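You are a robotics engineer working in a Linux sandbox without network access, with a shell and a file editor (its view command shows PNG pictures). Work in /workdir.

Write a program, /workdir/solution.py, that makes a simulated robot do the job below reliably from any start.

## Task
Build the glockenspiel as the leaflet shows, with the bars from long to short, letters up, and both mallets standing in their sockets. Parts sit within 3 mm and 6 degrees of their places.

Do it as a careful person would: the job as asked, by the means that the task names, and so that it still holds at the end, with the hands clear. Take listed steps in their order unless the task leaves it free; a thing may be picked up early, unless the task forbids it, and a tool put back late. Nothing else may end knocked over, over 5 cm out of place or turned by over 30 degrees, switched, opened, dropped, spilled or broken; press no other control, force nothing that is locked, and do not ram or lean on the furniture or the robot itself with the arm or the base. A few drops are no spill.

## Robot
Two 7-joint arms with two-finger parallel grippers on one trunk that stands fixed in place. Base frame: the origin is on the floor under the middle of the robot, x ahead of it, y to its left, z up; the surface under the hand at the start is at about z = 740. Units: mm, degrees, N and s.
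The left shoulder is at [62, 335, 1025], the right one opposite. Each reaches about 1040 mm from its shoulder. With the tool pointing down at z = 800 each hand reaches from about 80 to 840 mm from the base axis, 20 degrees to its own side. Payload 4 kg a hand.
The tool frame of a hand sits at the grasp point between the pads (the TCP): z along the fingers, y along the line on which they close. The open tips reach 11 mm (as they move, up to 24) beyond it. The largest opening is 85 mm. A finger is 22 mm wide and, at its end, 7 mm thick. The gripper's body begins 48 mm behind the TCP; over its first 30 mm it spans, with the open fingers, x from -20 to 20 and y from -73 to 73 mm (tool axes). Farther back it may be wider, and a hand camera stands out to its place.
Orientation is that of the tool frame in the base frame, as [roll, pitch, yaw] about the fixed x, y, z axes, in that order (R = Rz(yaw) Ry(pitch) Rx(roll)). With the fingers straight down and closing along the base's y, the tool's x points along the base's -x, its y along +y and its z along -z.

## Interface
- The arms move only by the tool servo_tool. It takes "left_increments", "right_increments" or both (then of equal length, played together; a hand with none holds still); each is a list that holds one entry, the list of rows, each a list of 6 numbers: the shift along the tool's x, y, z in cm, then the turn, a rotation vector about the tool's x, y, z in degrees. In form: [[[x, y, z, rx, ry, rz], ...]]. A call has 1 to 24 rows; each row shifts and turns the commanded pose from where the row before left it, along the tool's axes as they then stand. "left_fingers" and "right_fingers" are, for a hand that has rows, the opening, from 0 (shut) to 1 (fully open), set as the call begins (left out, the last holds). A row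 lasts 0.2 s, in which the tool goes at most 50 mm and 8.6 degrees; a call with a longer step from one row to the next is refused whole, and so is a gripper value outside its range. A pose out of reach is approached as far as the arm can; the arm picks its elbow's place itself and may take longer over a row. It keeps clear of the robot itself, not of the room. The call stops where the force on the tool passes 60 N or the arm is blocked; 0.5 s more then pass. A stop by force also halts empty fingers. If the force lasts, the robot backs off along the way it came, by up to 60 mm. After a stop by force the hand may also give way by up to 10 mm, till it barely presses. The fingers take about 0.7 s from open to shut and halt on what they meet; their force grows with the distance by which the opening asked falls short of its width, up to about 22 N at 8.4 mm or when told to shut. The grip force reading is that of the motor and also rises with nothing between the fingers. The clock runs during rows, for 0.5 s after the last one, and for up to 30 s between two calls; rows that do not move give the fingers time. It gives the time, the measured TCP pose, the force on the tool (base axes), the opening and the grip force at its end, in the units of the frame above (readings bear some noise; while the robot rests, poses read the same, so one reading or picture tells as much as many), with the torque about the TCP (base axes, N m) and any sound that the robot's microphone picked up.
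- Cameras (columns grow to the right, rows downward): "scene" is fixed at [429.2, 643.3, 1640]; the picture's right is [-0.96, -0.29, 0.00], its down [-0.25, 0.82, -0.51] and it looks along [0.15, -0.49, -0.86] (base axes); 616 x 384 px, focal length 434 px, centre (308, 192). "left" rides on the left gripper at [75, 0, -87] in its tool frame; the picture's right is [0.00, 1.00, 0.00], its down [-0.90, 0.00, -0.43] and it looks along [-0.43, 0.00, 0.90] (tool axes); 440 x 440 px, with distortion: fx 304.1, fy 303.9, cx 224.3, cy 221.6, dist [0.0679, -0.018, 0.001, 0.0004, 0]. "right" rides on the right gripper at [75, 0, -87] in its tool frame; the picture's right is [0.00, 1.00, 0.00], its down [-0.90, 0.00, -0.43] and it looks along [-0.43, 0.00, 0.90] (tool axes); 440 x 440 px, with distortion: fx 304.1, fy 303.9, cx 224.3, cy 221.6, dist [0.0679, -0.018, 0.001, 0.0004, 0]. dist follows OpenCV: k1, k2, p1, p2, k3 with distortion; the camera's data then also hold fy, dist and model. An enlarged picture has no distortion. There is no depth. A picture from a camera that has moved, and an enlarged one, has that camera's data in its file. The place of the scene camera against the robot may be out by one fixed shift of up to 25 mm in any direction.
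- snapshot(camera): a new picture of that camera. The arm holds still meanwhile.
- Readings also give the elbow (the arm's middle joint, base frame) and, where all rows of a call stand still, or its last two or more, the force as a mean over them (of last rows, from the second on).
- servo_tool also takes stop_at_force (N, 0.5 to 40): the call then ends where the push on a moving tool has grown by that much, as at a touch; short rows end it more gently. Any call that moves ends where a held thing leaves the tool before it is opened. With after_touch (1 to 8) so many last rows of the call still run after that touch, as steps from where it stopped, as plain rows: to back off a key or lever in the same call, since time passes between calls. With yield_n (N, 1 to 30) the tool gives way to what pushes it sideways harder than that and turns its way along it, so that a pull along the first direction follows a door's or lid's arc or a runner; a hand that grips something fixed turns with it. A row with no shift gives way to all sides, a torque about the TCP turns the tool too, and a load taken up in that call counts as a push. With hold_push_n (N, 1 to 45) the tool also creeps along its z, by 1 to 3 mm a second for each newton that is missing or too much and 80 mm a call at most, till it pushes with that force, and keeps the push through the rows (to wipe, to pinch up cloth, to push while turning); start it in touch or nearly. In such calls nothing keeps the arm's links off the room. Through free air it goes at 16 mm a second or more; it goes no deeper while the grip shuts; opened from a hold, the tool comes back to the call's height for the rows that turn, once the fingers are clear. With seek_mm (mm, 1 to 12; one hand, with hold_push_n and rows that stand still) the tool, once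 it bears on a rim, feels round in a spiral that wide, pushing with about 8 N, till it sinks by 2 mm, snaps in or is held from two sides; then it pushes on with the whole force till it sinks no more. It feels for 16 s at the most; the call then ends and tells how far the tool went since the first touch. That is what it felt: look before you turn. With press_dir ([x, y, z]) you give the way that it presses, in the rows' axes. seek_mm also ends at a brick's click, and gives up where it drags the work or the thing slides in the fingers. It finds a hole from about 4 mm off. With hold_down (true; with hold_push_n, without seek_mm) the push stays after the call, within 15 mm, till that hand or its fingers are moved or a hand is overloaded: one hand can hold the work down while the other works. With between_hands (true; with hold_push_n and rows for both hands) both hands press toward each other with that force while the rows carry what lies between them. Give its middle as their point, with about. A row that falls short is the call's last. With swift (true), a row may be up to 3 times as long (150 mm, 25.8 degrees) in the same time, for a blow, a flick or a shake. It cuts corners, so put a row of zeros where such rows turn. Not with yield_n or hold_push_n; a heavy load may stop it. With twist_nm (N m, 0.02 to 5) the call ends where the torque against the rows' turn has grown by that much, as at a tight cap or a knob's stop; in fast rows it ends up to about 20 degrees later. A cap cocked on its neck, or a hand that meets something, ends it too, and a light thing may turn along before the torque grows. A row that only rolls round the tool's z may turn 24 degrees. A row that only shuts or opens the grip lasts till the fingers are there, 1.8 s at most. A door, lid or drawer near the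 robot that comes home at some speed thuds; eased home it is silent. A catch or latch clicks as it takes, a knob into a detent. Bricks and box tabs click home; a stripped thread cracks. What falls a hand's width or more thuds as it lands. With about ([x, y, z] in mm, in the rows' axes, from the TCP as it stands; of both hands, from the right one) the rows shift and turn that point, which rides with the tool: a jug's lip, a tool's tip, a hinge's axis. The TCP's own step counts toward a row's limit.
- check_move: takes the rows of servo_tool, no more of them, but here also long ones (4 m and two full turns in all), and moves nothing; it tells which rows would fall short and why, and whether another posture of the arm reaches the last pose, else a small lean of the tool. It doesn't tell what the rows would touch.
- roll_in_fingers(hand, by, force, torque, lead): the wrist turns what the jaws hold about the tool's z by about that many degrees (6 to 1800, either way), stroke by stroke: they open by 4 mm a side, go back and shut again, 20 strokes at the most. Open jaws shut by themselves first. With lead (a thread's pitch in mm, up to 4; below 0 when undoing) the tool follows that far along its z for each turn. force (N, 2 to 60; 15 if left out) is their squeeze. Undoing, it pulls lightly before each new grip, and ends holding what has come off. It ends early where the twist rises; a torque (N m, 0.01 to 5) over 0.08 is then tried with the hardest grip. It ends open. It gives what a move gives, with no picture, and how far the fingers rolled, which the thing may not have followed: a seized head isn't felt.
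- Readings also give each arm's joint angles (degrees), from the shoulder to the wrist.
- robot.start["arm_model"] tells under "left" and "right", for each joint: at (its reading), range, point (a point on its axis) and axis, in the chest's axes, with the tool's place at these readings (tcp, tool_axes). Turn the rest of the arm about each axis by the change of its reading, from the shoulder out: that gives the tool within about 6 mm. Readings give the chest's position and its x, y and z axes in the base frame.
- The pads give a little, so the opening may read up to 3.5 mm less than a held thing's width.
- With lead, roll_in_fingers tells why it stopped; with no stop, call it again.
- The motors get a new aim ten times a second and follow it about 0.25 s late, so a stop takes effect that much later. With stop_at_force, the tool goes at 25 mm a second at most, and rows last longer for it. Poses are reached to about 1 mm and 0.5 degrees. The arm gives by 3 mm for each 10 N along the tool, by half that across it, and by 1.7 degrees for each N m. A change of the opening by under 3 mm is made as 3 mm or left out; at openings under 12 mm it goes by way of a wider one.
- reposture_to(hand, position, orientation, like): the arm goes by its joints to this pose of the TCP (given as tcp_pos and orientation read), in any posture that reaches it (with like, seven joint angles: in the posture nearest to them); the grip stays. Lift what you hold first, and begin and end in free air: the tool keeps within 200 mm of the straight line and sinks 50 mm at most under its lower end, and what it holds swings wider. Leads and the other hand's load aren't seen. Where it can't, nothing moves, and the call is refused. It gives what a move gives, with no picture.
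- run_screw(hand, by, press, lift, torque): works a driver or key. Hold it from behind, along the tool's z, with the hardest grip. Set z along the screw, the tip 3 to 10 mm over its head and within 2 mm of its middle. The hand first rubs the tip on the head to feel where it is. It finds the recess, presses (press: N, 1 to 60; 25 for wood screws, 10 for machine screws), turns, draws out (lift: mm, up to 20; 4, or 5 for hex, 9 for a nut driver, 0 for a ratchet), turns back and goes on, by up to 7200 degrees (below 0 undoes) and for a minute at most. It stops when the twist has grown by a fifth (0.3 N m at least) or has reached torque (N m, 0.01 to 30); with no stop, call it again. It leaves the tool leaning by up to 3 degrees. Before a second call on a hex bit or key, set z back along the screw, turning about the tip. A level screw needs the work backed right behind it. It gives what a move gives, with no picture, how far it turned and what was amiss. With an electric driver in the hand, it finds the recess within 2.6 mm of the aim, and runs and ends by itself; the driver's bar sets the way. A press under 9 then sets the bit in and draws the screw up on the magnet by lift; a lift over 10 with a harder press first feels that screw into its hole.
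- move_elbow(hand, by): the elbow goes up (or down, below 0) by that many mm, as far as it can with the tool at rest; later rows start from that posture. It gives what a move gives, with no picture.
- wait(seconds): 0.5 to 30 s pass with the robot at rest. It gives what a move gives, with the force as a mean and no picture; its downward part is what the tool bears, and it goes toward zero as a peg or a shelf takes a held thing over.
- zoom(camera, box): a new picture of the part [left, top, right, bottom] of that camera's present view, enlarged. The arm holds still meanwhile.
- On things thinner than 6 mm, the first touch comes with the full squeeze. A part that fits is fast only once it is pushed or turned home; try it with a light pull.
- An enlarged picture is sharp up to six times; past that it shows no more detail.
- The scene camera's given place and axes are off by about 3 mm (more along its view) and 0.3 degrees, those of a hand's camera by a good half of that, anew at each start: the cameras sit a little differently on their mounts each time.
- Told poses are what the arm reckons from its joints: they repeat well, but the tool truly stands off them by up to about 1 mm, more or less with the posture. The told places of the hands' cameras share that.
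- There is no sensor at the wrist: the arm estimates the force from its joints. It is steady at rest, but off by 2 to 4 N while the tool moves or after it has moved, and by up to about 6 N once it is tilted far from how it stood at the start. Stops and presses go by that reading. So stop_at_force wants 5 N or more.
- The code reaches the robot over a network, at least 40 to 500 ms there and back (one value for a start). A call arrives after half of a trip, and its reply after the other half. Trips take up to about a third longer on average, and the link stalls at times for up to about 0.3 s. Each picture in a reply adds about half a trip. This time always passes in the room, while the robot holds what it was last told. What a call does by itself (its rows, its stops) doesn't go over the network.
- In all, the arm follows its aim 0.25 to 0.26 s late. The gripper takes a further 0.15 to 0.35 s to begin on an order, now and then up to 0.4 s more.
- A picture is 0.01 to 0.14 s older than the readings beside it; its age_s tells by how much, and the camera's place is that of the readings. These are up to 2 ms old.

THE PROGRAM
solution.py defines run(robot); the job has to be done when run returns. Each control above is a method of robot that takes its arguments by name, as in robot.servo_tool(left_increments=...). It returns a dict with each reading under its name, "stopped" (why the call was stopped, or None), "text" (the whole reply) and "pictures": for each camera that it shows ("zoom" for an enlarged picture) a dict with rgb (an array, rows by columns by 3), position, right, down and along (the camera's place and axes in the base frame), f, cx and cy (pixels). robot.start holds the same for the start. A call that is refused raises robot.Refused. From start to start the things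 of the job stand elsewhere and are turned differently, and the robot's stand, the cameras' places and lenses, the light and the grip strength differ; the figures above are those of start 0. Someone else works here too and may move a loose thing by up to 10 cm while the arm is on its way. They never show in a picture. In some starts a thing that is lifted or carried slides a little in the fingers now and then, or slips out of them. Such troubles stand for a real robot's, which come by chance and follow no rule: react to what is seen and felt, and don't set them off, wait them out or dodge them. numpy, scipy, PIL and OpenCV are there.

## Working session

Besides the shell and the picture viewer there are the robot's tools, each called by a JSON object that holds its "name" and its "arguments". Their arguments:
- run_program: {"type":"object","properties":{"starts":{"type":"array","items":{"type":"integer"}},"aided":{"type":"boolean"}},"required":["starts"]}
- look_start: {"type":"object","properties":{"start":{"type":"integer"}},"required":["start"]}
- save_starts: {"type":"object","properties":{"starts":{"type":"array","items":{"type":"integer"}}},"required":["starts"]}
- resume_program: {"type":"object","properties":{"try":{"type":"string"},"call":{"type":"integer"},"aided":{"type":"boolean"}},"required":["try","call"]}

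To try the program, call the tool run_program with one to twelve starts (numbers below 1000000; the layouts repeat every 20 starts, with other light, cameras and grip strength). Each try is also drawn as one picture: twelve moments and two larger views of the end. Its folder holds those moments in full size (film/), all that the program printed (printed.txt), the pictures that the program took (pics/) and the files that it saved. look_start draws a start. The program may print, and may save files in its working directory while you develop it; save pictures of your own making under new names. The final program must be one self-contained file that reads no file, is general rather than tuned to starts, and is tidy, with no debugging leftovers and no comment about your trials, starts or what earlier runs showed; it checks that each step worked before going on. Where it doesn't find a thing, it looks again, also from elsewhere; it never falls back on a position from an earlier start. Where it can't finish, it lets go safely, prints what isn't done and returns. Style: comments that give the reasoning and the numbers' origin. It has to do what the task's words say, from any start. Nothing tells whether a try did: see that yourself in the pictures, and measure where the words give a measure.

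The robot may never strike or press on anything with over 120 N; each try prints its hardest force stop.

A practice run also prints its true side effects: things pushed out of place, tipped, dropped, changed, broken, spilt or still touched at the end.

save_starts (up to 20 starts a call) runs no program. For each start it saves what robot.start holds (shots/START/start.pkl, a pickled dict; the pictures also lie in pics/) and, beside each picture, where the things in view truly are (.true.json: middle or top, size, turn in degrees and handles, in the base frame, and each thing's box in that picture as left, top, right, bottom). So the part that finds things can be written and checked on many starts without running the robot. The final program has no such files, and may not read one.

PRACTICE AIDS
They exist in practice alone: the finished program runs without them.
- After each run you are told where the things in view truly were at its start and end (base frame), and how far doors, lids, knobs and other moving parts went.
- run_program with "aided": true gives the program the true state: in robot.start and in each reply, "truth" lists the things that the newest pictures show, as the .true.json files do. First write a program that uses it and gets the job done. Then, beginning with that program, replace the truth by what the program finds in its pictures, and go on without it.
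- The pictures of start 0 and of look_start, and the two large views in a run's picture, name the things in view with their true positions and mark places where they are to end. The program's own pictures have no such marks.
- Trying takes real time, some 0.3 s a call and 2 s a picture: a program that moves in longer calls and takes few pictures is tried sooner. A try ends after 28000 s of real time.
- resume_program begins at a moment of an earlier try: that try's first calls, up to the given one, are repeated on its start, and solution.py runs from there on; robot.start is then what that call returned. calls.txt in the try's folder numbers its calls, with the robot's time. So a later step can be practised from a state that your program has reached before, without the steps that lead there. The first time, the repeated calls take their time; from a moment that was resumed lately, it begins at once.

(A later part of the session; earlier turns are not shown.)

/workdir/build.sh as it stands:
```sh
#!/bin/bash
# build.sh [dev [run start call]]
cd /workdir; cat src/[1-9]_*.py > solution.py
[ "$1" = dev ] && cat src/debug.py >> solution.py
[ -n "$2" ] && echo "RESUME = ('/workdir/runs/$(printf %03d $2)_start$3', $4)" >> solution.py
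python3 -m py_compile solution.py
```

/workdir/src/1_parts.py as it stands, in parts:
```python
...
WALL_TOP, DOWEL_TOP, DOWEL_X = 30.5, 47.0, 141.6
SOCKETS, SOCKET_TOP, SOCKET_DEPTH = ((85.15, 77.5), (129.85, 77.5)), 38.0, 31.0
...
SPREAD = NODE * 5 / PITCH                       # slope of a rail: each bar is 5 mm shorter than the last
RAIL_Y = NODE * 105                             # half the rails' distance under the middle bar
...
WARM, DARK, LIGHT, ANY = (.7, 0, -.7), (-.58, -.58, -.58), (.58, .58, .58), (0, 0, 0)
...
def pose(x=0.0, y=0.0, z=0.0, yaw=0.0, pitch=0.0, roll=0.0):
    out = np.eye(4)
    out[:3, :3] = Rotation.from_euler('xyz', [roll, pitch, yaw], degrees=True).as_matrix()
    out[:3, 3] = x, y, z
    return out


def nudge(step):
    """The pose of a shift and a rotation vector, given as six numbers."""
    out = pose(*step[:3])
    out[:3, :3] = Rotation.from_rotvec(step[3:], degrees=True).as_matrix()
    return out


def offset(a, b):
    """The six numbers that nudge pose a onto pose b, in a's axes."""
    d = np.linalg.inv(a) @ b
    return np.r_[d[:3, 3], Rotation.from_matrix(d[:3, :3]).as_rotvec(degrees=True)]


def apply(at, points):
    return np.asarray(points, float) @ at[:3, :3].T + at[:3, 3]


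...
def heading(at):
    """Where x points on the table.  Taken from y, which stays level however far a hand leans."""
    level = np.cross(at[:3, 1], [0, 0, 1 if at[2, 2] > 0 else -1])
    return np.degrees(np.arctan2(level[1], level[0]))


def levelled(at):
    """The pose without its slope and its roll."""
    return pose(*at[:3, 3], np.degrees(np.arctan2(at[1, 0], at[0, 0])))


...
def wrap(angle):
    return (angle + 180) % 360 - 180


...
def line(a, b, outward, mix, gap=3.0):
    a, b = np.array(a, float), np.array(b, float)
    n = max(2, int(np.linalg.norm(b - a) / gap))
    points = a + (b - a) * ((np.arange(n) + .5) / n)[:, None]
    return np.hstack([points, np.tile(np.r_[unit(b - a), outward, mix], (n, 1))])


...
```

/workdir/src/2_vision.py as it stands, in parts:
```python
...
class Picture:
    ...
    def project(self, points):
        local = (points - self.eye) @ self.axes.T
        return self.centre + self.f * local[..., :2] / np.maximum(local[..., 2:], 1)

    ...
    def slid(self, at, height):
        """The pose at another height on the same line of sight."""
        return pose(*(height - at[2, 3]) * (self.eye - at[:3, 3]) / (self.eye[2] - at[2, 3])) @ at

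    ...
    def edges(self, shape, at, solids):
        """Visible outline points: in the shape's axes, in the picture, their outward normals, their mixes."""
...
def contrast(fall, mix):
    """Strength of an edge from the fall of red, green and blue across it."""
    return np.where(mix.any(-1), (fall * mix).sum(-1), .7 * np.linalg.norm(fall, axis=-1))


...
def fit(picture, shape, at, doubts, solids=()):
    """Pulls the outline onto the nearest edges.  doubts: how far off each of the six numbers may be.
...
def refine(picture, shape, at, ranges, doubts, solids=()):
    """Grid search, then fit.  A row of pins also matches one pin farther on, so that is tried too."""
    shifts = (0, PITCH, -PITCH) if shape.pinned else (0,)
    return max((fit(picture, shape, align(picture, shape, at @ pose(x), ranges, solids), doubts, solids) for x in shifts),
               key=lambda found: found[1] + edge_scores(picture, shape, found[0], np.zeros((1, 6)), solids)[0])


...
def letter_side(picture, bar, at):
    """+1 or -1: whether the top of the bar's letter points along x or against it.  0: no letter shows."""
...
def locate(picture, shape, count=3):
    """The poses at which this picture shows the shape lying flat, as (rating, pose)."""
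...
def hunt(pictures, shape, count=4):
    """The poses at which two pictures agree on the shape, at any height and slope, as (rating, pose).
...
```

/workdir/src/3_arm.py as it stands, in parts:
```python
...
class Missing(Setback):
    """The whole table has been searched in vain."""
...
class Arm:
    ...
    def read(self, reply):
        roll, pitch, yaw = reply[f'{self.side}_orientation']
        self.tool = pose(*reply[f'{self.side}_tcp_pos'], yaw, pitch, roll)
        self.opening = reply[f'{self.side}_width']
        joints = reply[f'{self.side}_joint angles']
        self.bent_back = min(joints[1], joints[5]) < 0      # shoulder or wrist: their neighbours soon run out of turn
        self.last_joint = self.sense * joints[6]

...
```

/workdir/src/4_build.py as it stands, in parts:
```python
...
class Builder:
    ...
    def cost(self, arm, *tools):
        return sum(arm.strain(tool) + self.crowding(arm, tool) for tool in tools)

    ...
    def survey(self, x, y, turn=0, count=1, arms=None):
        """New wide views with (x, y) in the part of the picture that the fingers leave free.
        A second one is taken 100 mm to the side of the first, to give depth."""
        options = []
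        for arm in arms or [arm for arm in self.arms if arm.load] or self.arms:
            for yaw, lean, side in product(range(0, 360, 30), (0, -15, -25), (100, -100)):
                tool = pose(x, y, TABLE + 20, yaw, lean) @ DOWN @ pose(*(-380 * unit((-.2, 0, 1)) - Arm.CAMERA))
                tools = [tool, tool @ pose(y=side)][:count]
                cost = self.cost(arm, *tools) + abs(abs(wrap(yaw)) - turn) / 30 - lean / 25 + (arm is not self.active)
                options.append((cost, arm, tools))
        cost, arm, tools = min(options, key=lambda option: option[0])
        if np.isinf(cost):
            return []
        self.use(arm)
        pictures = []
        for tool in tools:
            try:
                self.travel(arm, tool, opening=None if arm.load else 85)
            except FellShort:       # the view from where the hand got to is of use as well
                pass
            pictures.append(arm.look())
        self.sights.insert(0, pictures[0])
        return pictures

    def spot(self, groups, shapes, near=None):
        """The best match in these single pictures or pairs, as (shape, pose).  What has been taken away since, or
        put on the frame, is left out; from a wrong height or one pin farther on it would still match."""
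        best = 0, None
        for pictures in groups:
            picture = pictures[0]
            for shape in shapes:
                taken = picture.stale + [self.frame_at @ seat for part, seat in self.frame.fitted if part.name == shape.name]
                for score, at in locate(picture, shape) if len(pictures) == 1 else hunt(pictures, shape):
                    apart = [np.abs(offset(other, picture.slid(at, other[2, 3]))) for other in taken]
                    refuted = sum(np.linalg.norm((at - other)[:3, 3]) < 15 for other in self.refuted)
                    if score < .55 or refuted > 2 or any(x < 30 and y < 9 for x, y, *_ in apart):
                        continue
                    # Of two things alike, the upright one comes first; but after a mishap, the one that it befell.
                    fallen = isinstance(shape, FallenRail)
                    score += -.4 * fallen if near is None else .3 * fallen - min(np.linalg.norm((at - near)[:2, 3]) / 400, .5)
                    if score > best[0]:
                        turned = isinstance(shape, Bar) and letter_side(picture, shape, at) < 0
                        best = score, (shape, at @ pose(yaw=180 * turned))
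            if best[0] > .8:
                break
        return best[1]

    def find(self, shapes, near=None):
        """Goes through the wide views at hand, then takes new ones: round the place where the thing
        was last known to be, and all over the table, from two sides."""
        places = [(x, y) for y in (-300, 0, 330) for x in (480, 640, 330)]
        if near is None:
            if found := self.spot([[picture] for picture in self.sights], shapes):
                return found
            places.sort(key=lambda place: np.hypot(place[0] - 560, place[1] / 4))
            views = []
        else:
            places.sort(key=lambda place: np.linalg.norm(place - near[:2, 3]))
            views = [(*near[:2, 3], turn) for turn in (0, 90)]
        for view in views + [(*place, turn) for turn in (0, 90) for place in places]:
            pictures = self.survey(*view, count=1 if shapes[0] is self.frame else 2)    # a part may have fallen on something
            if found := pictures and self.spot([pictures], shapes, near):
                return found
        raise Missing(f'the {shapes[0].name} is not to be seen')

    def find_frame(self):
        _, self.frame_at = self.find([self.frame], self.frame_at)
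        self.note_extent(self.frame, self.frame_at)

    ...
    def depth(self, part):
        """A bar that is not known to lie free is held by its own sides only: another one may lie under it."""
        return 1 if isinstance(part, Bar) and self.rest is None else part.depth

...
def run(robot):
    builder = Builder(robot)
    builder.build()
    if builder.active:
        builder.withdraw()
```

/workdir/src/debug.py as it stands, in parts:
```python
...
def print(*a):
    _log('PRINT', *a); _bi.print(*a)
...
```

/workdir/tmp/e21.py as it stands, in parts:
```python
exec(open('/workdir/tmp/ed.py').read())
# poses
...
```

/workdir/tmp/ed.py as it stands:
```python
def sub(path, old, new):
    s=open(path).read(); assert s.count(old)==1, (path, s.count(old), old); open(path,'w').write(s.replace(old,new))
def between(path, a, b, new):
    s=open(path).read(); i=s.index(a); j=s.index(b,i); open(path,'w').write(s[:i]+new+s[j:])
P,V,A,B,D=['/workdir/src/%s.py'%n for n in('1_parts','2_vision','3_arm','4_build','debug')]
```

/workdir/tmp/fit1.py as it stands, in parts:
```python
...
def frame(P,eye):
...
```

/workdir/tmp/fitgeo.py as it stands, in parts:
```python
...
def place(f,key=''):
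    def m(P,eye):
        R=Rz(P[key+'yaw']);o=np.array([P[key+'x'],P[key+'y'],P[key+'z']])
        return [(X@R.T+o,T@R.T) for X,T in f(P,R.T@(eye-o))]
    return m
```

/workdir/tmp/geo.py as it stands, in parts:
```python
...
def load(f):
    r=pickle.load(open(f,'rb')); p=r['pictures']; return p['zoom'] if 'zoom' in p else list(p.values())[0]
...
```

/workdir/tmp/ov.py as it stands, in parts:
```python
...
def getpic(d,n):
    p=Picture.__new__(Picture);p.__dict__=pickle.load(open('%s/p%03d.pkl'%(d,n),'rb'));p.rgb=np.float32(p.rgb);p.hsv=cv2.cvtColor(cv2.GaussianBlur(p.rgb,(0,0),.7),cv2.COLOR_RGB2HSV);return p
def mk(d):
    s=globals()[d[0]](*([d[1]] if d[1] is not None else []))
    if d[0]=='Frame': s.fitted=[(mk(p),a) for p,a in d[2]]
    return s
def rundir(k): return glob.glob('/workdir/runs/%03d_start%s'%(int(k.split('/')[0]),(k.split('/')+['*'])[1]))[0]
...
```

```bash
cd /workdir && cp -r src tmp/src_021 && cat > tmp/e1.py <<'EOF'
exec(open('/workdir/tmp/ed.py').read())
between(B, "    def spot(self", "    def find_frame", '''    def spot(self, groups, shapes, near=None):
        """The best match in these single pictures or pairs, as (shape, pose).  What has been taken away since, or
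        put on the frame, is left out; from a wrong height or some pins farther on it would still match."""
        best = 0, None
        for pictures in filter(None, groups):
            picture = pictures[0]
            for shape in shapes:
                taken = picture.stale + [self.frame_at @ seat for part, seat in self.frame.fitted if part.name == shape.name]
                matches = locate(picture, shape) if len(pictures) == 1 else hunt(pictures, shape)
                for score, at in sorted(matches, key=lambda match: -match[0]):
                    apart = [np.abs(offset(levelled(other), picture.slid(at, other[2, 3]))) for other in taken]
                    refuted = sum(np.linalg.norm((at - other)[:3, 3]) < 15 for other in self.refuted)
                    if score < .55 or refuted > 2 or any(x < (200 if shape.pinned else 30) and y < 9 for x, y, *_ in apart):
                        continue
                    taken.append(at)
                    # Of two things alike, the upright one comes first; but after a mishap, the one that it befell.
                    fallen = isinstance(shape, FallenRail)
                    score += -.4 * fallen if near is None else .3 * fallen - min(np.linalg.norm((at - near)[:2, 3]) / 400, .5)
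                    if score > best[0]:
                        turned = isinstance(shape, Bar) and letter_side(picture, shape, at) < 0
                        best = score, (shape, at @ pose(yaw=180 * turned))
            if best[0] > .8:
                break
        return best[1]

    def find(self, shapes, near=None):
        """Goes through the wide views at hand, then takes new ones: round the place where the thing
        was last known to be, and all over the table, from two sides."""
        places = [(x, y) for y in (-300, 0, 330) for x in (480, 640, 330)]
        if near is None:
            if found := self.spot([[picture] for picture in self.sights], shapes):
                return found
            places.sort(key=lambda place: np.hypot(place[0] - 560, place[1] / 4))
            views = []
        else:
            places.sort(key=lambda place: np.linalg.norm(place - near[:2, 3]))
            views = [(*near[:2, 3], heading(near) + turn) for turn in (90, 0)]
        count = 1 if shapes[0] is self.frame else 2     # a part may have fallen on something
        for view in views + [(*place, turn) for turn in (0, 90) for place in places]:
            if found := self.spot([self.survey(*view, count)], shapes, near):
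                shape, at = found
                if shape.pinned:        # only a view from its side shows both ends, and so which pin is which
                    return self.spot([self.survey(*at[:2, 3], heading(at) + 90, count)], [shape], at) or found
                return found
        raise Missing(f'the {shapes[0].name} is not to be seen')

''')
sub(B, '''        """New wide views with (x, y) in the part of the picture that the fingers leave free.
        A second one is taken 100 mm to the side of the first, to give depth."""''',
'''        """New wide views with (x, y) in the part of the picture that the fingers leave free, if possible along the
        heading `turn` or against it.  A second one is taken 100 mm to the side of the first, to give depth."""''')
sub(B, "cost = self.cost(arm, *tools) + abs(abs(wrap(yaw)) - turn) / 30 - lean / 25 + (arm is not self.active)",
       "cost = (self.cost(arm, *tools) + abs(wrap(2 * (yaw - turn))) / 60 + abs(wrap(yaw)) / 180 - lean / 25\n                        + (arm is not self.active))")
EOF
python3 tmp/e1.py; cat tmp/qs.py; cat tmp/gb.py; grep -n "frame" tmp/lay.txt | head -22
```

```text
# qs.py run... : lowest best-qualities per kind of measurement
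import sys,re,glob,collections,numpy as np
K=collections.defaultdict(list)
for r in sys.argv[1:]:
  for f in sorted(glob.glob('/workdir/runs/%03d_start*/log.txt'%int(r))):
    best={};part=''
    for l in open(f):
        m=re.search(r'>> put_on (.*)',l)
        if m: part=m[1].split()[-1]
        m=re.search(r'fit (\d+) (\w+) (.*?) q=([\d.]+)',l)
        if m and m[2]!='exact_seat':
            k=(m[2],part,m[1]);best[k]=max(best.get(k,0),float(m[4]))
    for (w,p,n),q in best.items(): K[w,p].append((q,f.split('/')[3].replace('_start','/').lstrip('0')+':'+n))
for k,v in sorted(K.items()):
    v.sort();q=np.array([x[0] for x in v]);print(*k,'n=%d'%len(v),'p10 %.2f p50 %.2f'%tuple(np.percentile(q,[10,50])),' '.join('%.2f(%s)'%x for x in v[:6]))
# gb.py run scale cols n.. : refit with current code, colour good/bad points
import sys
exec(open('/workdir/tmp/ov.py').read().split("if __name__")[0])
def goodbad(p,shape,at,solids):
    pts,uv,normal,mix=p.edges(shape,at,solids)
    ticks=np.arange(-3,3.01,.25)
    prof=cv2.remap(cv2.GaussianBlur(p.rgb,(0,0),.6),np.float32(uv[:,None]+normal[:,None]*ticks[:,None]),None,cv2.INTER_CUBIC)
    st,ticks=contrast(prof[:,:-8]-prof[:,8:],mix[:,None]),ticks[4:-4]
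    return uv,st.max(1)>.025,np.abs(ticks[st.argmax(1)])<.9
d=rundir(sys.argv[1]);sc=float(sys.argv[2]);cols=int(sys.argv[3]);F=pickle.load(open(d+'/fits.pkl','rb'));ims=[]
for arg in sys.argv[4:]:
    n,who=(arg.split(':')+['see_frame'])[:2];n=int(n)
    p=getpic(d,n);im=overlay(p,[],sc)
    fs=[f for f in F if f[0]==n and f[1]==who]
    if fs:
        f=max(fs,key=lambda f:f[5]);sh=mk(f[2]);at,q=_fit0([p],sh,f[3],f[7],f[6]) if '_fit0' in globals() else fit(p,sh,f[3],f[7],f[6])
        print(n,who,'old %.2f new %.2f'%(f[5],q),np.round(offset(f[4],at),2))
        for u,a,b in zip(*goodbad(p,sh,at,f[6])): cv2.circle(im,tuple(int(x) for x in np.round((u+.5)*sc-.5)),1,(0,255,0) if a and b else (255,128,0) if a else (255,0,255),-1)
    cv2.putText(im,str(n),(3,20),0,.7,(0,255,255),2);ims.append(im)
while len(ims)%cols: ims.append(im*0)
cv2.imwrite('/workdir/tmp/a.png',np.vstack([np.hstack(ims[k:k+cols]) for k in range(0,len(ims),cols)]))
2:    glockenspiel frame [611.0, 57.0, 763.0] [306.0, 143.0, 47.0] -40.0 0 [740.0, 787.0]
19:    glockenspiel frame [556.0, -57.0, 763.0] [306.0, 143.0, 47.0] -24.0 0 [740.0, 787.0]
36:    glockenspiel frame [544.0, 2.0, 763.0] [306.0, 143.0, 47.0] 103.0 0 [740.0, 787.0]
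53:    glockenspiel frame [555.0, 53.0, 763.0] [306.0, 143.0, 47.0] 90.0 0 [740.0, 787.0]
70:    glockenspiel frame [607.0, -65.0, 763.0] [306.0, 143.0, 47.0] 4.0 0 [740.0, 787.0]
87:    glockenspiel frame [504.0, 58.0, 763.0] [306.0, 143.0, 47.0] 55.0 0 [740.0, 787.0]
104:    glockenspiel frame [494.0, 103.0, 763.0] [306.0, 143.0, 47.0] 14.0 0 [740.0, 787.0]
121:    glockenspiel frame [504.0, -47.0, 763.0] [306.0, 143.0, 47.0] -36.0 0 [740.0, 787.0]
138:    glockenspiel frame [457.0, 106.0, 763.0] [306.0, 143.0, 47.0] 77.0 0 [740.0, 787.0]
155:    glockenspiel frame [394.0, -107.0, 763.0] [306.0, 143.0, 47.0] 179.0 0 [740.0, 787.0]
172:    glockenspiel frame [499.0, -63.0, 763.0] [306.0, 143.0, 47.0] 96.0 0 [740.0, 787.0]
189:    glockenspiel frame [437.0, 47.0, 763.0] [306.0, 143.0, 47.0] 120.0 0 [740.0, 787.0]
206:    glockenspiel frame [501.0, -58.0, 763.0] [306.0, 143.0, 47.0] -2.0 0 [740.0, 787.0]
223:    glockenspiel frame [374.0, -63.0, 763.0] [306.0, 143.0, 47.0] -121.0 0 [740.0, 787.0]
240:    glockenspiel frame [633.0, -32.0, 763.0] [306.0, 143.0, 47.0] -169.0 0 [740.0, 787.0]
257:    glockenspiel frame [572.0, -10.0, 763.0] [306.0, 143.0, 47.0] -180.0 0 [740.0, 787.0]
274:    glockenspiel frame [523.0, -27.0, 763.0] [306.0, 143.0, 47.0] -154.0 0 [740.0, 787.0]
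291:    glockenspiel frame [485.0, 106.0, 763.0] [306.0, 143.0, 47.0] 1.0 0 [740.0, 787.0]
308:    glockenspiel frame [453.0, -61.0, 763.0] [306.0, 143.0, 47.0] -180.0 0 [740.0, 787.0]
325:    glockenspiel frame [575.0, -79.0, 763.0] [306.0, 143.0, 47.0] 151.0 0 [740.0, 787.0]
```

```bash
cd /workdir && cat tmp/ov.py && python3 tmp/qs.py 18 19 20 21 | grep -E "see_frame" && cat > tmp/e1.py <<'EOF'
exec(open('/workdir/tmp/ed.py').read())
sub(B, """                taken = picture.stale + [self.frame_at @ seat for part, seat in self.frame.fitted if part.name == shape.name]
""", """                taken = picture.stale + [self.frame_at @ seat for part, seat in self.frame.fitted if shape.name.endswith(part.name)]
""")
EOF
python3 tmp/e1.py; ./build.sh; python3 tmp/gb.py 19/17 1.6 2 5 && cp tmp/a.png tmp/b1.png && python3 tmp/gb.py 18/1 1.6 1 11 && cp tmp/a.png tmp/b2.png && python3 - <<'EOF'
import cv2,numpy as np
a=cv2.imread('/workdir/tmp/b1.png');b=cv2.imread('/workdir/tmp/b2.png')
cv2.imwrite('/workdir/tmp/a.png',np.hstack([a[:480,:b.shape[1]],b[:480]]))
EOF
```

```text
# ov.py rundir scale cols n n n : overlay the fits of those looks
exec(open('/workdir/tmp/dv.py').read())
def getpic(d,n):
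    p=Picture.__new__(Picture);p.__dict__=pickle.load(open('%s/p%03d.pkl'%(d,n),'rb'));p.rgb=np.float32(p.rgb);p.hsv=cv2.cvtColor(cv2.GaussianBlur(p.rgb,(0,0),.7),cv2.COLOR_RGB2HSV);return p
def mk(d):
    s=globals()[d[0]](*([d[1]] if d[1] is not None else []))
    if d[0]=='Frame': s.fitted=[(mk(p),a) for p,a in d[2]]
    return s
def rundir(k): return glob.glob('/workdir/runs/%03d_start%s'%(int(k.split('/')[0]),(k.split('/')+['*'])[1]))[0]
if __name__=='__main__' and sys.argv[0].endswith('ov.py'):
    d=rundir(sys.argv[1]);sc=float(sys.argv[2]);cols=int(sys.argv[3]);F=pickle.load(open(d+'/fits.pkl','rb'));ims=[]
    for n in map(int,sys.argv[4:]):
        p=getpic(d,n);im=overlay(p,[],sc);best={}
        for f in F:
            if f[0]==n and f[1]!='exact_seat' and (f[1]!='locate' or f[5]>.5): best[(f[1],f[2][0],f[2][1],tuple(np.round(f[4][:2,3]/30)) if f[1]=='locate' else 0)]=f
        for f in best.values():
            for u in p.edges(mk(f[2]),f[4],f[6])[1]: cv2.circle(im,tuple(int(x) for x in np.round((u+.5)*sc-.5)),0 if sc<1.9 else 1,(0,255,0) if f[1]!='see_load' else (255,0,255),-1)
        cv2.putText(im,str(n),(3,20),0,.7,(0,255,255),2);ims.append(im)
    while len(ims)%cols: ims.append(im*0)
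    cv2.imwrite('/workdir/tmp/a.png',np.vstack([np.hstack(ims[k:k+cols]) for k in range(0,len(ims),cols)]))
see_frame  n=16 p10 0.90 p50 0.94 0.86(20/18:1) 0.88(21/8:1) 0.91(20/9:2) 0.91(21/13:2) 0.92(20/13:2) 0.92(21/9:2)
see_frame bar n=230 p10 0.80 p50 0.87 0.19(19/7:81) 0.24(19/7:80) 0.68(21/8:252) 0.69(20/13:35) 0.70(20/18:43) 0.73(21/8:238)
see_frame mallet n=74 p10 0.38 p50 0.66 0.06(21/8:292) 0.11(21/8:353) 0.28(21/8:336) 0.35(21/8:370) 0.36(21/8:385) 0.37(21/8:304)
see_frame rail n=76 p10 0.42 p50 0.79 0.00(19/9:37) 0.03(19/9:9) 0.04(21/9:23) 0.04(21/9:49) 0.11(20/9:12) 0.38(21/13:72)
5 see_frame old 0.42 new 0.43 [ 0.  0.  0.  0. -0.  0.]
11 see_frame old 0.47 new 0.47 [-0.02  0.    0.    0.   -0.    0.01]
```

View /workdir/tmp/a.png

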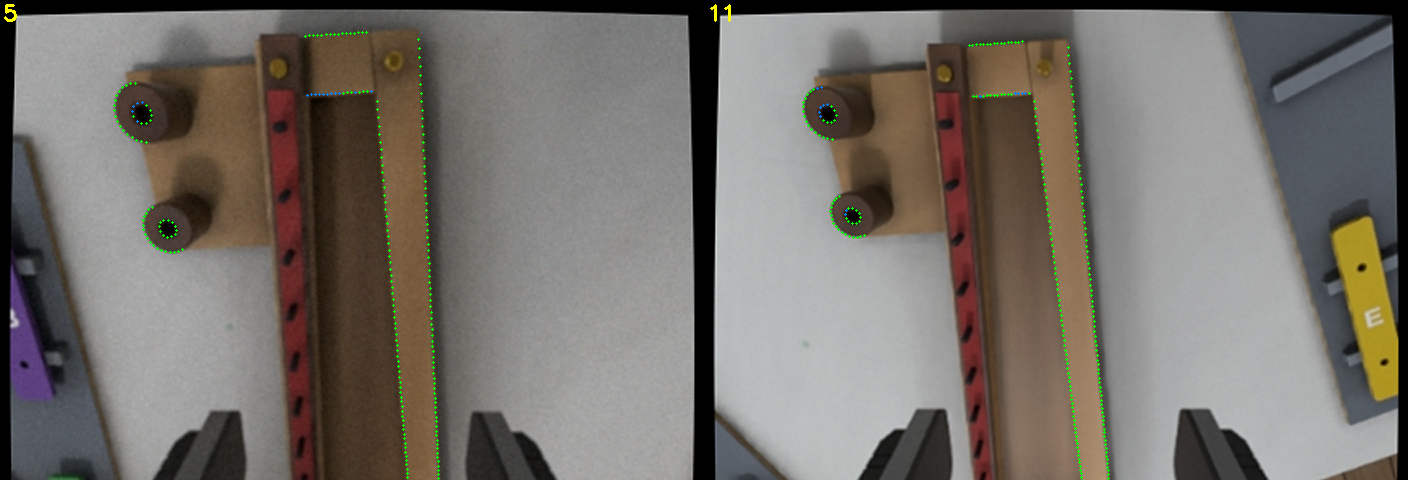

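```bash
cd /workdir && cat tmp/dv.py | head -30; grep -E "fit 5 " runs/019_start17/log.txt | cut -c1-200; grep -E "fit 11 " runs/018_start1/log.txt | cut -c1-200
```

```text
import pickle,json,time,sys,glob
exec(open('/workdir/src/1_parts.py').read()+open('/workdir/src/2_vision.py').read())
def toolpose(s,h):
    r,p,y=s[h+'_orientation']; return pose(*s[h+'_tcp_pos'],yaw=y,pitch=p,roll=r)
def startpic(i,h):
    s=pickle.load(open(f'/workdir/shots/{i}/start.pkl','rb'));p=s['pictures'][h]
    return Picture(p,white_point(p['rgb']),gripper_solids(toolpose(s,h),s[h+'_width']))
def overlay(pic,items,scale=2,solids=()):
    im=cv2.resize(np.uint8(np.clip(pic.rgb[:,:,::-1]*255,0,255)),None,fx=scale,fy=scale,interpolation=cv2.INTER_CUBIC)
    for sh,at in items:
        for u in pic.edges(sh,at,solids)[1]: cv2.circle(im,tuple(int(x) for x in np.round((u+.5)*scale-.5)),0 if scale<2 else 1,(0,255,0),-1)
    return im
   71   fit 5 see_frame frame q=0.42 [484.3 82.3 740.0|-0.0 -0.0 0.8] moved [-0.68 -0.25 -0.00 -0.00 -0.00 -0.04]
  111   fit 11 see_frame frame q=0.47 [545.9 -77.4 740.9|-0.0 -0.0 -23.6] moved [-0.37 0.09 -0.00 -0.00 -0.00 0.03]
```

```bash
cd /workdir && cat > tmp/t8.py <<'EOF'
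import sys
exec(open('/workdir/tmp/ov.py').read().split("if __name__")[0])
d=rundir(sys.argv[1]);F=pickle.load(open(d+'/fits.pkl','rb'));n=int(sys.argv[2]);p=getpic(d,n)
f=max([f for f in F if f[0]==n and f[1]=='see_frame'],key=lambda f:f[5]);sh=mk(f[2]);at=f[4]
points, uv, normal, mix = p.edges(sh, at, f[6])
soft = cv2.GaussianBlur(p.rgb, (0, 0), .6);window=2.5
ticks = np.arange(-window - 1, window + 1.01, .25)
profile = cv2.remap(soft, np.float32(uv[:, None] + normal[:, None] * ticks[:, None]), None, cv2.INTER_CUBIC)
strength, ticks = contrast(profile[:, :-8] - profile[:, 8:], mix[:, None]), ticks[4:-4]
slopes = np.transpose([((p.project(apply(at @ nudge(step), points)) - uv) * normal).sum(1) / .01 for step in np.eye(6) * .01])
cw=np.abs(slopes[:, 0]) > np.abs(slopes[:, 1])
for k in np.where(cw)[0]: print(np.round(points[k],1),'%.3f'%strength[k].max(),ticks[strength[k].argmax()],np.round(slopes[k,:2],2))
print((~cw).sum(), np.round(ticks[strength[~cw].argmax(1)],1))
EOF
python3 tmp/t8.py 19/17 5
```

```text
[152.7 -11.6  30.3] 0.061 0.25 [ 1.97 -0.  ]
[152.7 -10.1  30.3] 0.068 0.25 [ 1.97 -0.  ]
[152.7  -8.5  30.3] 0.063 -0.5 [ 1.97 -0.  ]
[152.7  -7.   30.3] 0.063 -0.25 [ 1.97 -0.  ]
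[152.7  -5.4  30.3] 0.069 0.0 [1.96 0.  ]
[152.7  -3.9  30.3] 0.073 0.25 [ 1.96 -0.  ]
[152.7  -2.3  30.3] 0.065 0.25 [ 1.96 -0.  ]
[152.7  -0.8  30.3] 0.071 -0.25 [ 1.96 -0.  ]
[152.7   0.8  30.3] 0.072 0.0 [ 1.96 -0.  ]
[152.7   2.3  30.3] 0.061 0.25 [ 1.96 -0.  ]
[152.7   3.9  30.3] 0.066 0.25 [ 1.96 -0.  ]
[152.7   5.4  30.3] 0.069 0.0 [1.96 0.  ]
[152.7   7.   30.3] 0.070 0.25 [ 1.96 -0.  ]
[152.7   8.5  30.3] 0.061 0.0 [1.96 0.  ]
[152.7  10.1  30.3] 0.047 0.0 [ 1.96 -0.  ]
[152.7  11.6  30.3] 0.039 0.0 [ 1.96 -0.  ]
[133.  -12.7  30.3] 0.235 1.0 [-1.79  0.  ]
[133.  -11.1  30.3] 0.253 0.75 [-1.79 -0.  ]
[133.   -9.5  30.3] 0.241 0.75 [-1.79 -0.  ]
[133.   -7.9  30.3] 0.244 0.75 [-1.79  0.  ]
[133.   -6.3  30.3] 0.228 1.0 [-1.79 -0.  ]
[133.   -4.8  30.3] 0.207 0.75 [-1.79 -0.  ]
[133.   -3.2  30.3] 0.219 0.75 [-1.79 -0.  ]
[133.   -1.6  30.3] 0.217 0.75 [-1.79  0.  ]
[133.    0.   30.3] 0.259 1.0 [-1.79  0.  ]
[133.    1.6  30.3] 0.248 1.25 [-1.79  0.  ]
[133.    3.2  30.3] 0.303 1.25 [-1.79  0.  ]
[133.    4.8  30.3] 0.294 1.25 [-1.79  0.  ]
[133.    6.3  30.3] 0.292 1.0 [-1.79  0.  ]
[133.    7.9  30.3] 0.282 1.0 [-1.79  0.  ]
[133.    9.5  30.3] 0.253 1.5 [-1.79 -0.  ]
[133.   11.1  30.3] 0.175 1.75 [-1.79  0.  ]
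[133.   12.7  30.3] 0.030 2.0 [-1.79  0.  ]
[-152.7  -28.8   30.3] 0.081 -1.75 [-0.65  0.  ]
[-152.7  -27.3   30.3] 0.082 -1.75 [-0.65 -0.  ]
[-152.7  -25.8   30.3] 0.085 -1.75 [-0.65  0.  ]
[-152.7  -24.3   30.3] 0.082 -1.75 [-0.65 -0.  ]
[-152.7  -22.8   30.3] 0.084 -1.75 [-0.65 -0.  ]
[-152.7  -21.2   30.3] 0.089 -1.75 [-0.65 -0.  ]
[-152.7  -19.7   30.3] 0.085 -2.0 [-0.65 -0.  ]
[-152.7  -18.2   30.3] 0.078 -1.75 [-0.65  0.  ]
[-152.7  -16.7   30.3] 0.084 -1.75 [-0.65 -0.  ]
[-152.7  -15.2   30.3] 0.091 -1.75 [-0.65  0.  ]
[-152.7  -13.7   30.3] 0.088 -1.75 [-0.65  0.  ]
[-152.7  -12.1   30.3] 0.086 -1.75 [-0.65 -0.  ]
[-152.7  -10.6   30.3] 0.085 -2.0 [-0.65 -0.  ]
[-152.7   -9.1   30.3] 0.086 -2.0 [-0.65  0.  ]
[-152.7   -7.6   30.3] 0.084 -2.0 [-0.65 -0.  ]
[-152.7   -6.1   30.3] 0.081 -2.0 [-0.65 -0.  ]
[-152.7   -4.6   30.3] 0.081 -1.75 [-0.65  0.  ]
[-152.7   -3.    30.3] 0.087 -2.0 [-0.65  0.  ]
[-152.7   -1.5   30.3] 0.081 -1.75 [-0.65 -0.  ]
[-152.7   -0.    30.3] 0.077 -1.75 [-0.65  0.  ]
[-152.7    1.5   30.3] 0.073 -2.0 [-0.65 -0.  ]
[-152.7    3.    30.3] 0.077 -2.0 [-0.65 -0.  ]
[-152.7    4.6   30.3] 0.079 -1.75 [-0.65 -0.  ]
[-152.7    6.1   30.3] 0.071 -1.75 [-0.65  0.  ]
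[-152.7    7.6   30.3] 0.074 -2.0 [-0.65  0.  ]
[-152.7    9.1   30.3] 0.072 -1.75 [-0.65 -0.  ]
[-152.7   10.6   30.3] 0.067 -1.75 [-0.65  0.  ]
[-152.7   12.1   30.3] 0.064 -1.75 [-0.65 -0.  ]
[-152.7   13.7   30.3] 0.062 -2.0 [-0.65  0.  ]
[-152.7   15.2   30.3] 0.059 -2.0 [-0.65 -0.  ]
[-152.7   16.7   30.3] 0.055 -1.25 [-0.65  0.  ]
[-152.7   18.2   30.3] 0.056 -1.5 [-0.65  0.  ]
[-152.7   19.7   30.3] 0.054 -1.5 [-0.65 -0.  ]
[-152.7   21.2   30.3] 0.056 -2.0 [-0.65  0.  ]
[-152.7   22.8   30.3] 0.058 -2.0 [-0.65 -0.  ]
[-152.7   24.3   30.3] 0.048 -2.0 [-0.65  0.  ]
[-152.7   25.8   30.3] 0.040 -1.75 [-0.65 -0.  ]
[-152.7   27.3   30.3] 0.038 -2.25 [-0.65  0.  ]
[-152.7   28.8   30.3] 0.035 -2.0 [-0.65  0.  ]
[-133.   -27.7   30.3] 0.264 1.25 [ 0.69 -0.  ]
[-133.   -26.2   30.3] 0.301 1.5 [0.69 0.  ]
[-133.   -24.6   30.3] 0.277 1.5 [ 0.69 -0.  ]
[-133.   -23.1   30.3] 0.286 1.5 [0.69 0.  ]
[-133.   -21.5   30.3] 0.285 1.5 [ 0.69 -0.  ]
[-133.   -20.    30.3] 0.270 1.5 [ 0.69 -0.  ]
[-133.   -18.5   30.3] 0.257 1.5 [0.69 0.  ]
[-133.   -16.9   30.3] 0.261 1.5 [ 0.69 -0.  ]
[-133.   -15.4   30.3] 0.269 1.5 [ 0.69 -0.  ]
[-133.   -13.9   30.3] 0.269 1.5 [ 0.69 -0.  ]
[-133.   -12.3   30.3] 0.262 1.5 [ 0.69 -0.  ]
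[-133.   -10.8   30.3] 0.270 1.5 [0.69 0.  ]
[-133.    -9.2   30.3] 0.253 1.5 [0.69 0.  ]
[-133.    -7.7   30.3] 0.249 1.5 [ 0.69 -0.  ]
[-133.    -6.2   30.3] 0.269 1.25 [0.69 0.  ]
[-133.    -4.6   30.3] 0.269 1.25 [ 0.69 -0.  ]
[-133.    -3.1   30.3] 0.282 1.25 [ 0.69 -0.  ]
[-133.    -1.5   30.3] 0.275 1.25 [0.69 0.  ]
[-133.     0.    30.3] 0.259 1.5 [0.69 0.  ]
[-133.     1.5   30.3] 0.265 1.5 [0.69 0.  ]
[-133.     3.1   30.3] 0.258 1.25 [0.69 0.  ]
[-133.     4.6   30.3] 0.259 1.5 [ 0.69 -0.  ]
[-133.     6.2   30.3] 0.269 1.5 [0.69 0.  ]
[-133.     7.7   30.3] 0.256 1.5 [ 0.69 -0.  ]
[-133.     9.2   30.3] 0.276 1.5 [ 0.69 -0.  ]
[-133.    10.8   30.3] 0.268 1.5 [0.69 0.  ]
[-133.    12.3   30.3] 0.264 1.5 [ 0.69 -0.  ]
[-133.    13.9   30.3] 0.244 1.5 [ 0.68 -0.  ]
[-133.    15.4   30.3] 0.234 1.5 [0.68 0.  ]
[-133.    16.9   30.3] 0.229 1.5 [ 0.68 -0.  ]
[-133.    18.5   30.3] 0.215 1.75 [0.68 0.  ]
[-133.    20.    30.3] 0.198 1.75 [ 0.68 -0.  ]
[-133.    21.5   30.3] 0.185 1.5 [ 0.68 -0.  ]
[-133.    23.1   30.3] 0.169 1.5 [ 0.68 -0.  ]
[-133.    24.6   30.3] 0.187 1.5 [ 0.68 -0.  ]
[-133.    26.2   30.3] 0.167 1.5 [ 0.68 -0.  ]
[-133.    27.7   30.3] 0.123 1.25 [0.68 0.  ]
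[94.4 81.9 38. ] 0.373 0.5 [1.48 0.71]
[93.5 83.6 38. ] 0.377 0.25 [1.33 0.97]
[77.1 83.9 38. ] 0.430 -0.25 [-1.02  0.81]
[76.  82.3 38. ] 0.423 -0.5 [-1.16  0.61]
[75.3 80.6 38. ] 0.436 -0.25 [-1.29  0.4 ]
[74.9 78.7 38. ] 0.420 0.0 [-1.38  0.16]
[74.9 76.8 38. ] 0.415 0.25 [-1.43 -0.1 ]
[75.2 74.9 38. ] 0.405 0.5 [-1.43 -0.37]
[75.8 73.1 38. ] 0.397 0.75 [-1.37 -0.64]
[81.6 76.5 37.5] 0.223 0.0 [-1.47 -0.39]
[82.5 74.9 37.5] 0.214 -0.5 [-1.11 -1.11]
[87.8 74.9 37.5] 0.248 0.0 [ 0.95 -0.95]
[88.7 76.5 37.5] 0.226 -0.25 [ 1.38 -0.37]
[88.7 78.5 37.5] 0.214 -0.75 [1.51 0.4 ]
[87.8 80.1 37.5] 0.214 -0.75 [1.13 1.13]
[82.5 80.1 37.5] 0.203 0.0 [-0.93  0.93]
[81.6 78.5 37.5] 0.215 0.5 [-1.34  0.36]
[140.1  77.1  38. ] 0.218 0.75 [ 1.88 -0.08]
[140.  79.  38.] 0.240 0.5 [1.92 0.28]
[139.6  80.8  38. ] 0.375 0.5 [1.87 0.63]
[138.8  82.5  38. ] 0.434 0.0 [1.71 0.96]
[137.8  84.1  38. ] 0.442 0.0 [1.47 1.23]
[121.4  83.3  38. ] 0.377 0.0 [-1.26  0.87]
[120.4  81.7  38. ] 0.391 0.25 [-1.44  0.64]
[119.8  79.9  38. ] 0.327 0.5 [-1.6   0.38]
[119.6  78.   38. ] 0.207 0.75 [-1.7   0.09]
[126.3  76.5  37.5] 0.171 -0.25 [-1.78 -0.48]
[127.2  74.9  37.5] 0.181 0.0 [-1.27 -1.27]
[132.5  74.9  37.5] 0.219 -0.25 [ 1.11 -1.11]
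[133.4  76.5  37.5] 0.179 -1.25 [ 1.68 -0.45]
[133.4  78.5  37.5] 0.224 -1.5 [1.84 0.49]
[132.5  80.1  37.5] 0.175 -1.75 [1.3 1.3]
[127.2  80.1  37.5] 0.147 1.75 [-1.08  1.08]
[126.3  78.5  37.5] 0.184 0.75 [-1.62  0.43]
211 [ 0.  -0.2  0.   0.   0.  -0.2 -0.5  0.   0.  -0.2  0.   0.   0.2  0.2
  0.2  0.2  0.2  0.5  0.2  0.   0.2  0.   0.5  0.5  0.8  0.5  0.2  0.2
  0.2  0.2  0.2  0.8  0.2  0.5  0.5  0.8  0.2  0.2  0.2  0.2  0.5  0.2
  0.2  0.   0.2  0.5  0.2  0.2  0.2  0.   0.   0.   0.   0.2  0.5  0.2
  0.   0.2  0.   0.2 -0.2 -0.2  0.   0.   0.   0.2  0.5  0.5  0.   0.2
  0.   0.  -0.5  0.2  0.   0.2  0.5  0.2  0.2  0.   0.2  0.2  0.2  0.
  0.2  0.2  0.2 -0.2  0.5  0.   0.2 -0.2  0.   0.2  0.2  0.   0.   0.
 -0.2  0.2  0.   0.   0.2  0.5  0.8  0.8  0.5  0.2  0.2  0.   0.   0.5
  0.5  0.2  0.2  0.2  0.2  0.   0.2  0.8  0.5  0.5  0.2  0.   0.   0.2
  0.8  0.8  0.2  0.   0.  -0.5 -0.5  0.2  0.8  0.8  0.8  0.5  0.5  0.2
  0.5  0.5  0.2 -0.2 -0.2  0.   0.   0.   0.5  0.   0.   0.2  0.2  0.2
  0.2  0.2  0.2  0.8  0.5  0.2  0.2  0.2  0.2  0.2  0.2  0.   0.2  0.2
  0.5  0.   0.2  0.2  0.2  0.2  0.2  0.2  0.5  0.2  0.   0.2  0.2  0.2
  0.2  0.2  0.8  0.2 -0.5 -0.2 -0.2 -0.5 -0.2 -0.8 -0.5 -0.5 -0.2  0.2
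  0.5  0.2 -0.2 -0.2 -0.2 -0.5 -0.2 -0.2 -0.2  0.2  0.   0.  -0.2 -1.5
  0.5]
```

```bash
cd /workdir && cat > tmp/e1.py <<'EOF'
exec(open('/workdir/tmp/ed.py').read())
between(P, "        rows = []\n        for s, bare in", "        for x, y in SOCKETS:\n            away", '''        rows = []
        for s, bare in ((1, len(self.fitted) < 1), (-1, len(self.fitted) < 2)):
            for end, out, mix in ((152.7, 1, WARM), (133, -1, LIGHT)):
                y = RAIL_Y - SPREAD * s * end - 8
                rows.append(line((s * end, -y, WALL_TOP - .2), (s * end, y, WALL_TOP - .2), (s * out, 0, 0), mix, y / 8))
            # The sockets' plate blurs a wall's outer edge, and a rail covers its inner one.
            for ends, y, out, mix in (((-151, 70 if s > 0 else 151), 10.7, 1, WARM), ((-131, 131), -7, -1, LIGHT))[:1 + bare]:
                a, b = ((x, s * (RAIL_Y - SPREAD * x + y), WALL_TOP - .2) for x in ends)
                rows.append(line(a, b, (0, s * out, 0), mix))
        # Where the eye sees a wall's outer face, there is wood on both sides of the edge.
        rows = [row for row in rows if not (np.allclose(row[0, 9:], WARM) and (eye - row[0, :3]) @ row[0, 6:9] > 10)]
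''')
EOF
python3 tmp/e1.py; cat > tmp/t9.py <<'EOF'
# t9.py run... : replay see_frame with the present code; and false matches from wrong starts
import sys,collections
exec(open('/workdir/tmp/ov.py').read().split("if __name__")[0])
rng=np.random.default_rng(0);R=collections.defaultdict(list);FM=[]
for r in sys.argv[1:]:
  for d in sorted(glob.glob('/workdir/runs/%03d_start*'%int(r))):
    try: F=pickle.load(open(d+'/fits.pkl','rb'))
    except Exception: continue
    by=collections.defaultdict(list)
    for f in F:
        if f[1]=='see_frame' and f[0]: by[f[0]].append(f)
    for n,fs in by.items():
        f=max(fs,key=lambda f:f[5]);sh=mk(f[2]);k=len(sh.fitted);kind='rail' if k<2 else 'bar' if k<13 else 'mallet'
        if kind=='bar' and rng.random()>.3: continue
        p=getpic(d,n);at,q=fit(p,sh,f[3],f[7],f[6]);tag=d.split('/')[-1].replace('_start','/').lstrip('0')+':%d'%n
        R[kind].append((q,f[5],tag,np.linalg.norm(offset(at,f[4])[:2])))
        if q>.6 and rng.random()<.5:
            for _ in range(2):
                st=at@pose(*rng.normal(size=2)*(25,10),0,rng.normal()*3)
                a2,q2=refine(p,sh,st,(8,8,0,0,0,1.5),f[7],f[6]);e=np.linalg.norm(apply(a2,[(140,0,0),(-140,0,0)])-apply(at,[(140,0,0),(-140,0,0)]),axis=1).max()
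                if e>1.5: FM.append((q2,kind,tag,np.round(offset(at,a2)[[0,1,2,5]],1).tolist()))
for k,v in R.items():
    v.sort();print(k,len(v),'p10 new %.2f old %.2f'%(np.percentile([x[0] for x in v],10),np.percentile([x[1] for x in v],10)),'shift p90 %.2f'%np.percentile([x[3] for x in v if x[1]>.6],90),' '.join('%.2f/%.2f(%s)'%x[:3] for x in v[:22]))
FM.sort(reverse=True);print(len(FM));[print(x) for x in FM[:10]]
EOF
time python3 tmp/t9.py 18 19 20 21
```

```text
rail 92 p10 new 0.49 old 0.45 shift p90 0.10 0.00/0.00(19/9:37) 0.00/0.03(19/9:9) 0.02/0.04(21/9:23) 0.04/0.04(21/9:49) 0.13/0.11(20/9:12) 0.22/0.39(18/1:275) 0.22/0.38(21/13:72) 0.25/0.42(21/13:28) 0.26/0.44(21/13:54) 0.49/0.70(21/9:8) 0.50/0.69(20/18:15) 0.50/0.70(19/13:5) 0.50/0.70(19/16:5) 0.50/0.70(20/13:15) 0.50/0.70(21/13:8) 0.53/0.67(21/7:8) 0.56/0.70(19/7:5) 0.58/0.67(20/13:25) 0.59/0.68(19/13:18) 0.59/0.69(20/7:15) 0.59/0.70(19/7:10) 0.62/0.42(19/17:5)
bar 64 p10 new 0.68 old 0.64 shift p90 0.05 0.25/0.24(19/7:80) 0.40/0.40(21/8:321) 0.43/0.43(21/8:311) 0.48/0.46(21/8:341) 0.63/0.57(20/18:398) 0.65/0.97(21/7:38) 0.68/0.66(21/7:198) 0.68/0.62(21/8:480) 0.69/0.63(20/18:409) 0.71/0.65(20/18:406) 0.73/0.73(21/8:243) 0.74/0.76(20/18:381) 0.76/0.80(19/11:18) 0.78/0.78(20/18:360) 0.79/0.78(19/13:26) 0.80/0.80(19/16:28) 0.81/0.81(19/16:23) 0.81/0.81(19/16:33) 0.82/0.83(21/8:154) 0.83/0.83(19/13:48) 0.83/0.83(19/16:38) 0.83/0.83(19/15:35)
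mallet 40 p10 new 0.63 old 0.56 shift p90 0.05 0.55/0.54(21/7:230) 0.58/0.58(19/15:89) 0.62/0.60(19/15:81) 0.62/0.59(21/7:229) 0.63/0.63(19/16:83) 0.63/0.56(21/7:206) 0.65/0.56(21/7:224) 0.65/0.55(21/7:204) 0.65/0.56(21/7:208) 0.65/0.56(21/7:210) 0.67/0.67(19/16:71) 0.69/0.61(21/7:226) 0.70/0.70(19/16:80) 0.71/0.71(19/11:71) 0.72/0.72(19/10:68) 0.73/0.72(19/13:88) 0.73/0.73(19/13:91) 0.75/0.75(19/10:71) 0.77/0.78(19/17:86) 0.78/0.79(20/18:423) 0.79/0.77(19/17:94) 0.79/0.78(19/17:83)
110
(0.6985294117647058, 'bar', '21/8:480', [-0.2, 1.2, 2.6, -0.3])
(0.625, 'rail', '20/9:10', [-26.1, 0.3, 7.3, -0.0])
(0.5, 'rail', '19/11:4', [-43.7, -2.2, 4.0, 0.1])
(0.4772727272727273, 'bar', '19/16:28', [48.9, 3.2, 1.7, -0.9])
(0.46524064171123, 'bar', '19/13:63', [73.6, 4.1, -0.1, -0.0])
(0.44565217391304346, 'bar', '19/16:45', [24.5, -1.4, 0.0, 0.0])
(0.44329896907216493, 'bar', '20/18:64', [24.6, -1.4, -0.0, -0.0])
(0.43109540636042404, 'rail', '20/18:26', [-49.0, 2.9, -0.4, -0.0])
(0.42857142857142855, 'rail', '19/15:10', [48.8, -2.7, -0.0, 0.0])
(0.4146341463414634, 'bar', '21/8:44', [-23.1, 2.7, -3.1, 0.1])
real	0m27.125s
user	0m26.048s
sys	0m0.826s
```

```bash
cd /workdir && python3 tmp/t8.py 19/13 5 | head -40 | awk 'NR%3==0' ; python3 tmp/t8.py 21/7 38 | grep '^\[' | awk 'NR%4==0' | head -40; python3 tmp/gb.py 19/13 1.4 1 5 && cp tmp/a.png tmp/b1.png && python3 tmp/gb.py 21/7 1.4 1 38 && python3 - <<'EOF'
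import cv2,numpy as np
a=cv2.imread('/workdir/tmp/b1.png');b=cv2.imread('/workdir/tmp/a.png')
cv2.imwrite('/workdir/tmp/a.png',np.hstack([a,b]))
EOF
```

```text
[152.7  -8.5  30.3] 0.100 -1.75 [0.65 0.  ]
[152.7  -3.9  30.3] 0.099 -2.0 [0.65 0.  ]
[152.7   0.8  30.3] 0.093 -2.0 [0.65 0.  ]
[152.7   5.4  30.3] 0.093 -2.25 [0.65 0.  ]
[152.7  10.1  30.3] 0.078 -2.25 [0.65 0.  ]
[133.  -11.   30.3] 0.298 1.75 [-0.68 -0.  ]
[133.   -5.9  30.3] 0.244 1.75 [-0.68 -0.  ]
[133.   -0.8  30.3] 0.290 2.0 [-0.68 -0.  ]
[133.    4.2  30.3] 0.266 1.75 [-0.68 -0.  ]
[133.    9.3  30.3] 0.216 1.75 [-0.68 -0.  ]
[-152.7  -27.7   30.3] 0.093 0.0 [-1.89  0.  ]
[-152.7  -16.6   30.3] 0.089 0.0 [-1.89 -0.  ]
[-152.7   -5.5   30.3] 0.093 0.0 [-1.9  0. ]
[-152.7  -16.6   30.3] 0.103 0.5 [-1.67 -0.  ]
[-152.7   -1.8   30.3] 0.108 0.5 [-1.71 -0.  ]
[-152.7   12.9   30.3] 0.111 0.25 [-1.74 -0.  ]
[-152.7   27.7   30.3] 0.077 0.25 [-1.79 -0.  ]
[-96.1  34.1  58.2] 0.219 1.0 [ 2.09 -0.42]
[-72.   34.3  58.2] 0.191 0.5 [1.8  1.41]
[-96.2 -33.8  46. ] 0.160 1.0 [1.63 0.73]
[-75.  -34.3  46. ] 0.126 -0.25 [-1.41 -1.12]
[-72.  -31.9  46. ] 0.142 0.75 [1.36 1.19]
[-47.5 -32.9  58.2] 0.359 0.0 [ 1.37 -1.07]
[-22.6 -30.4  58.2] 0.303 0.25 [1.89 0.01]
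5 see_frame old 0.70 new 0.50 [-0.03 -0.01 -0.   -0.   -0.   -0.  ]
38 see_frame old 0.97 new 0.65 [ 0.53 -0.15 -0.54 -0.   -0.   -0.06]
```

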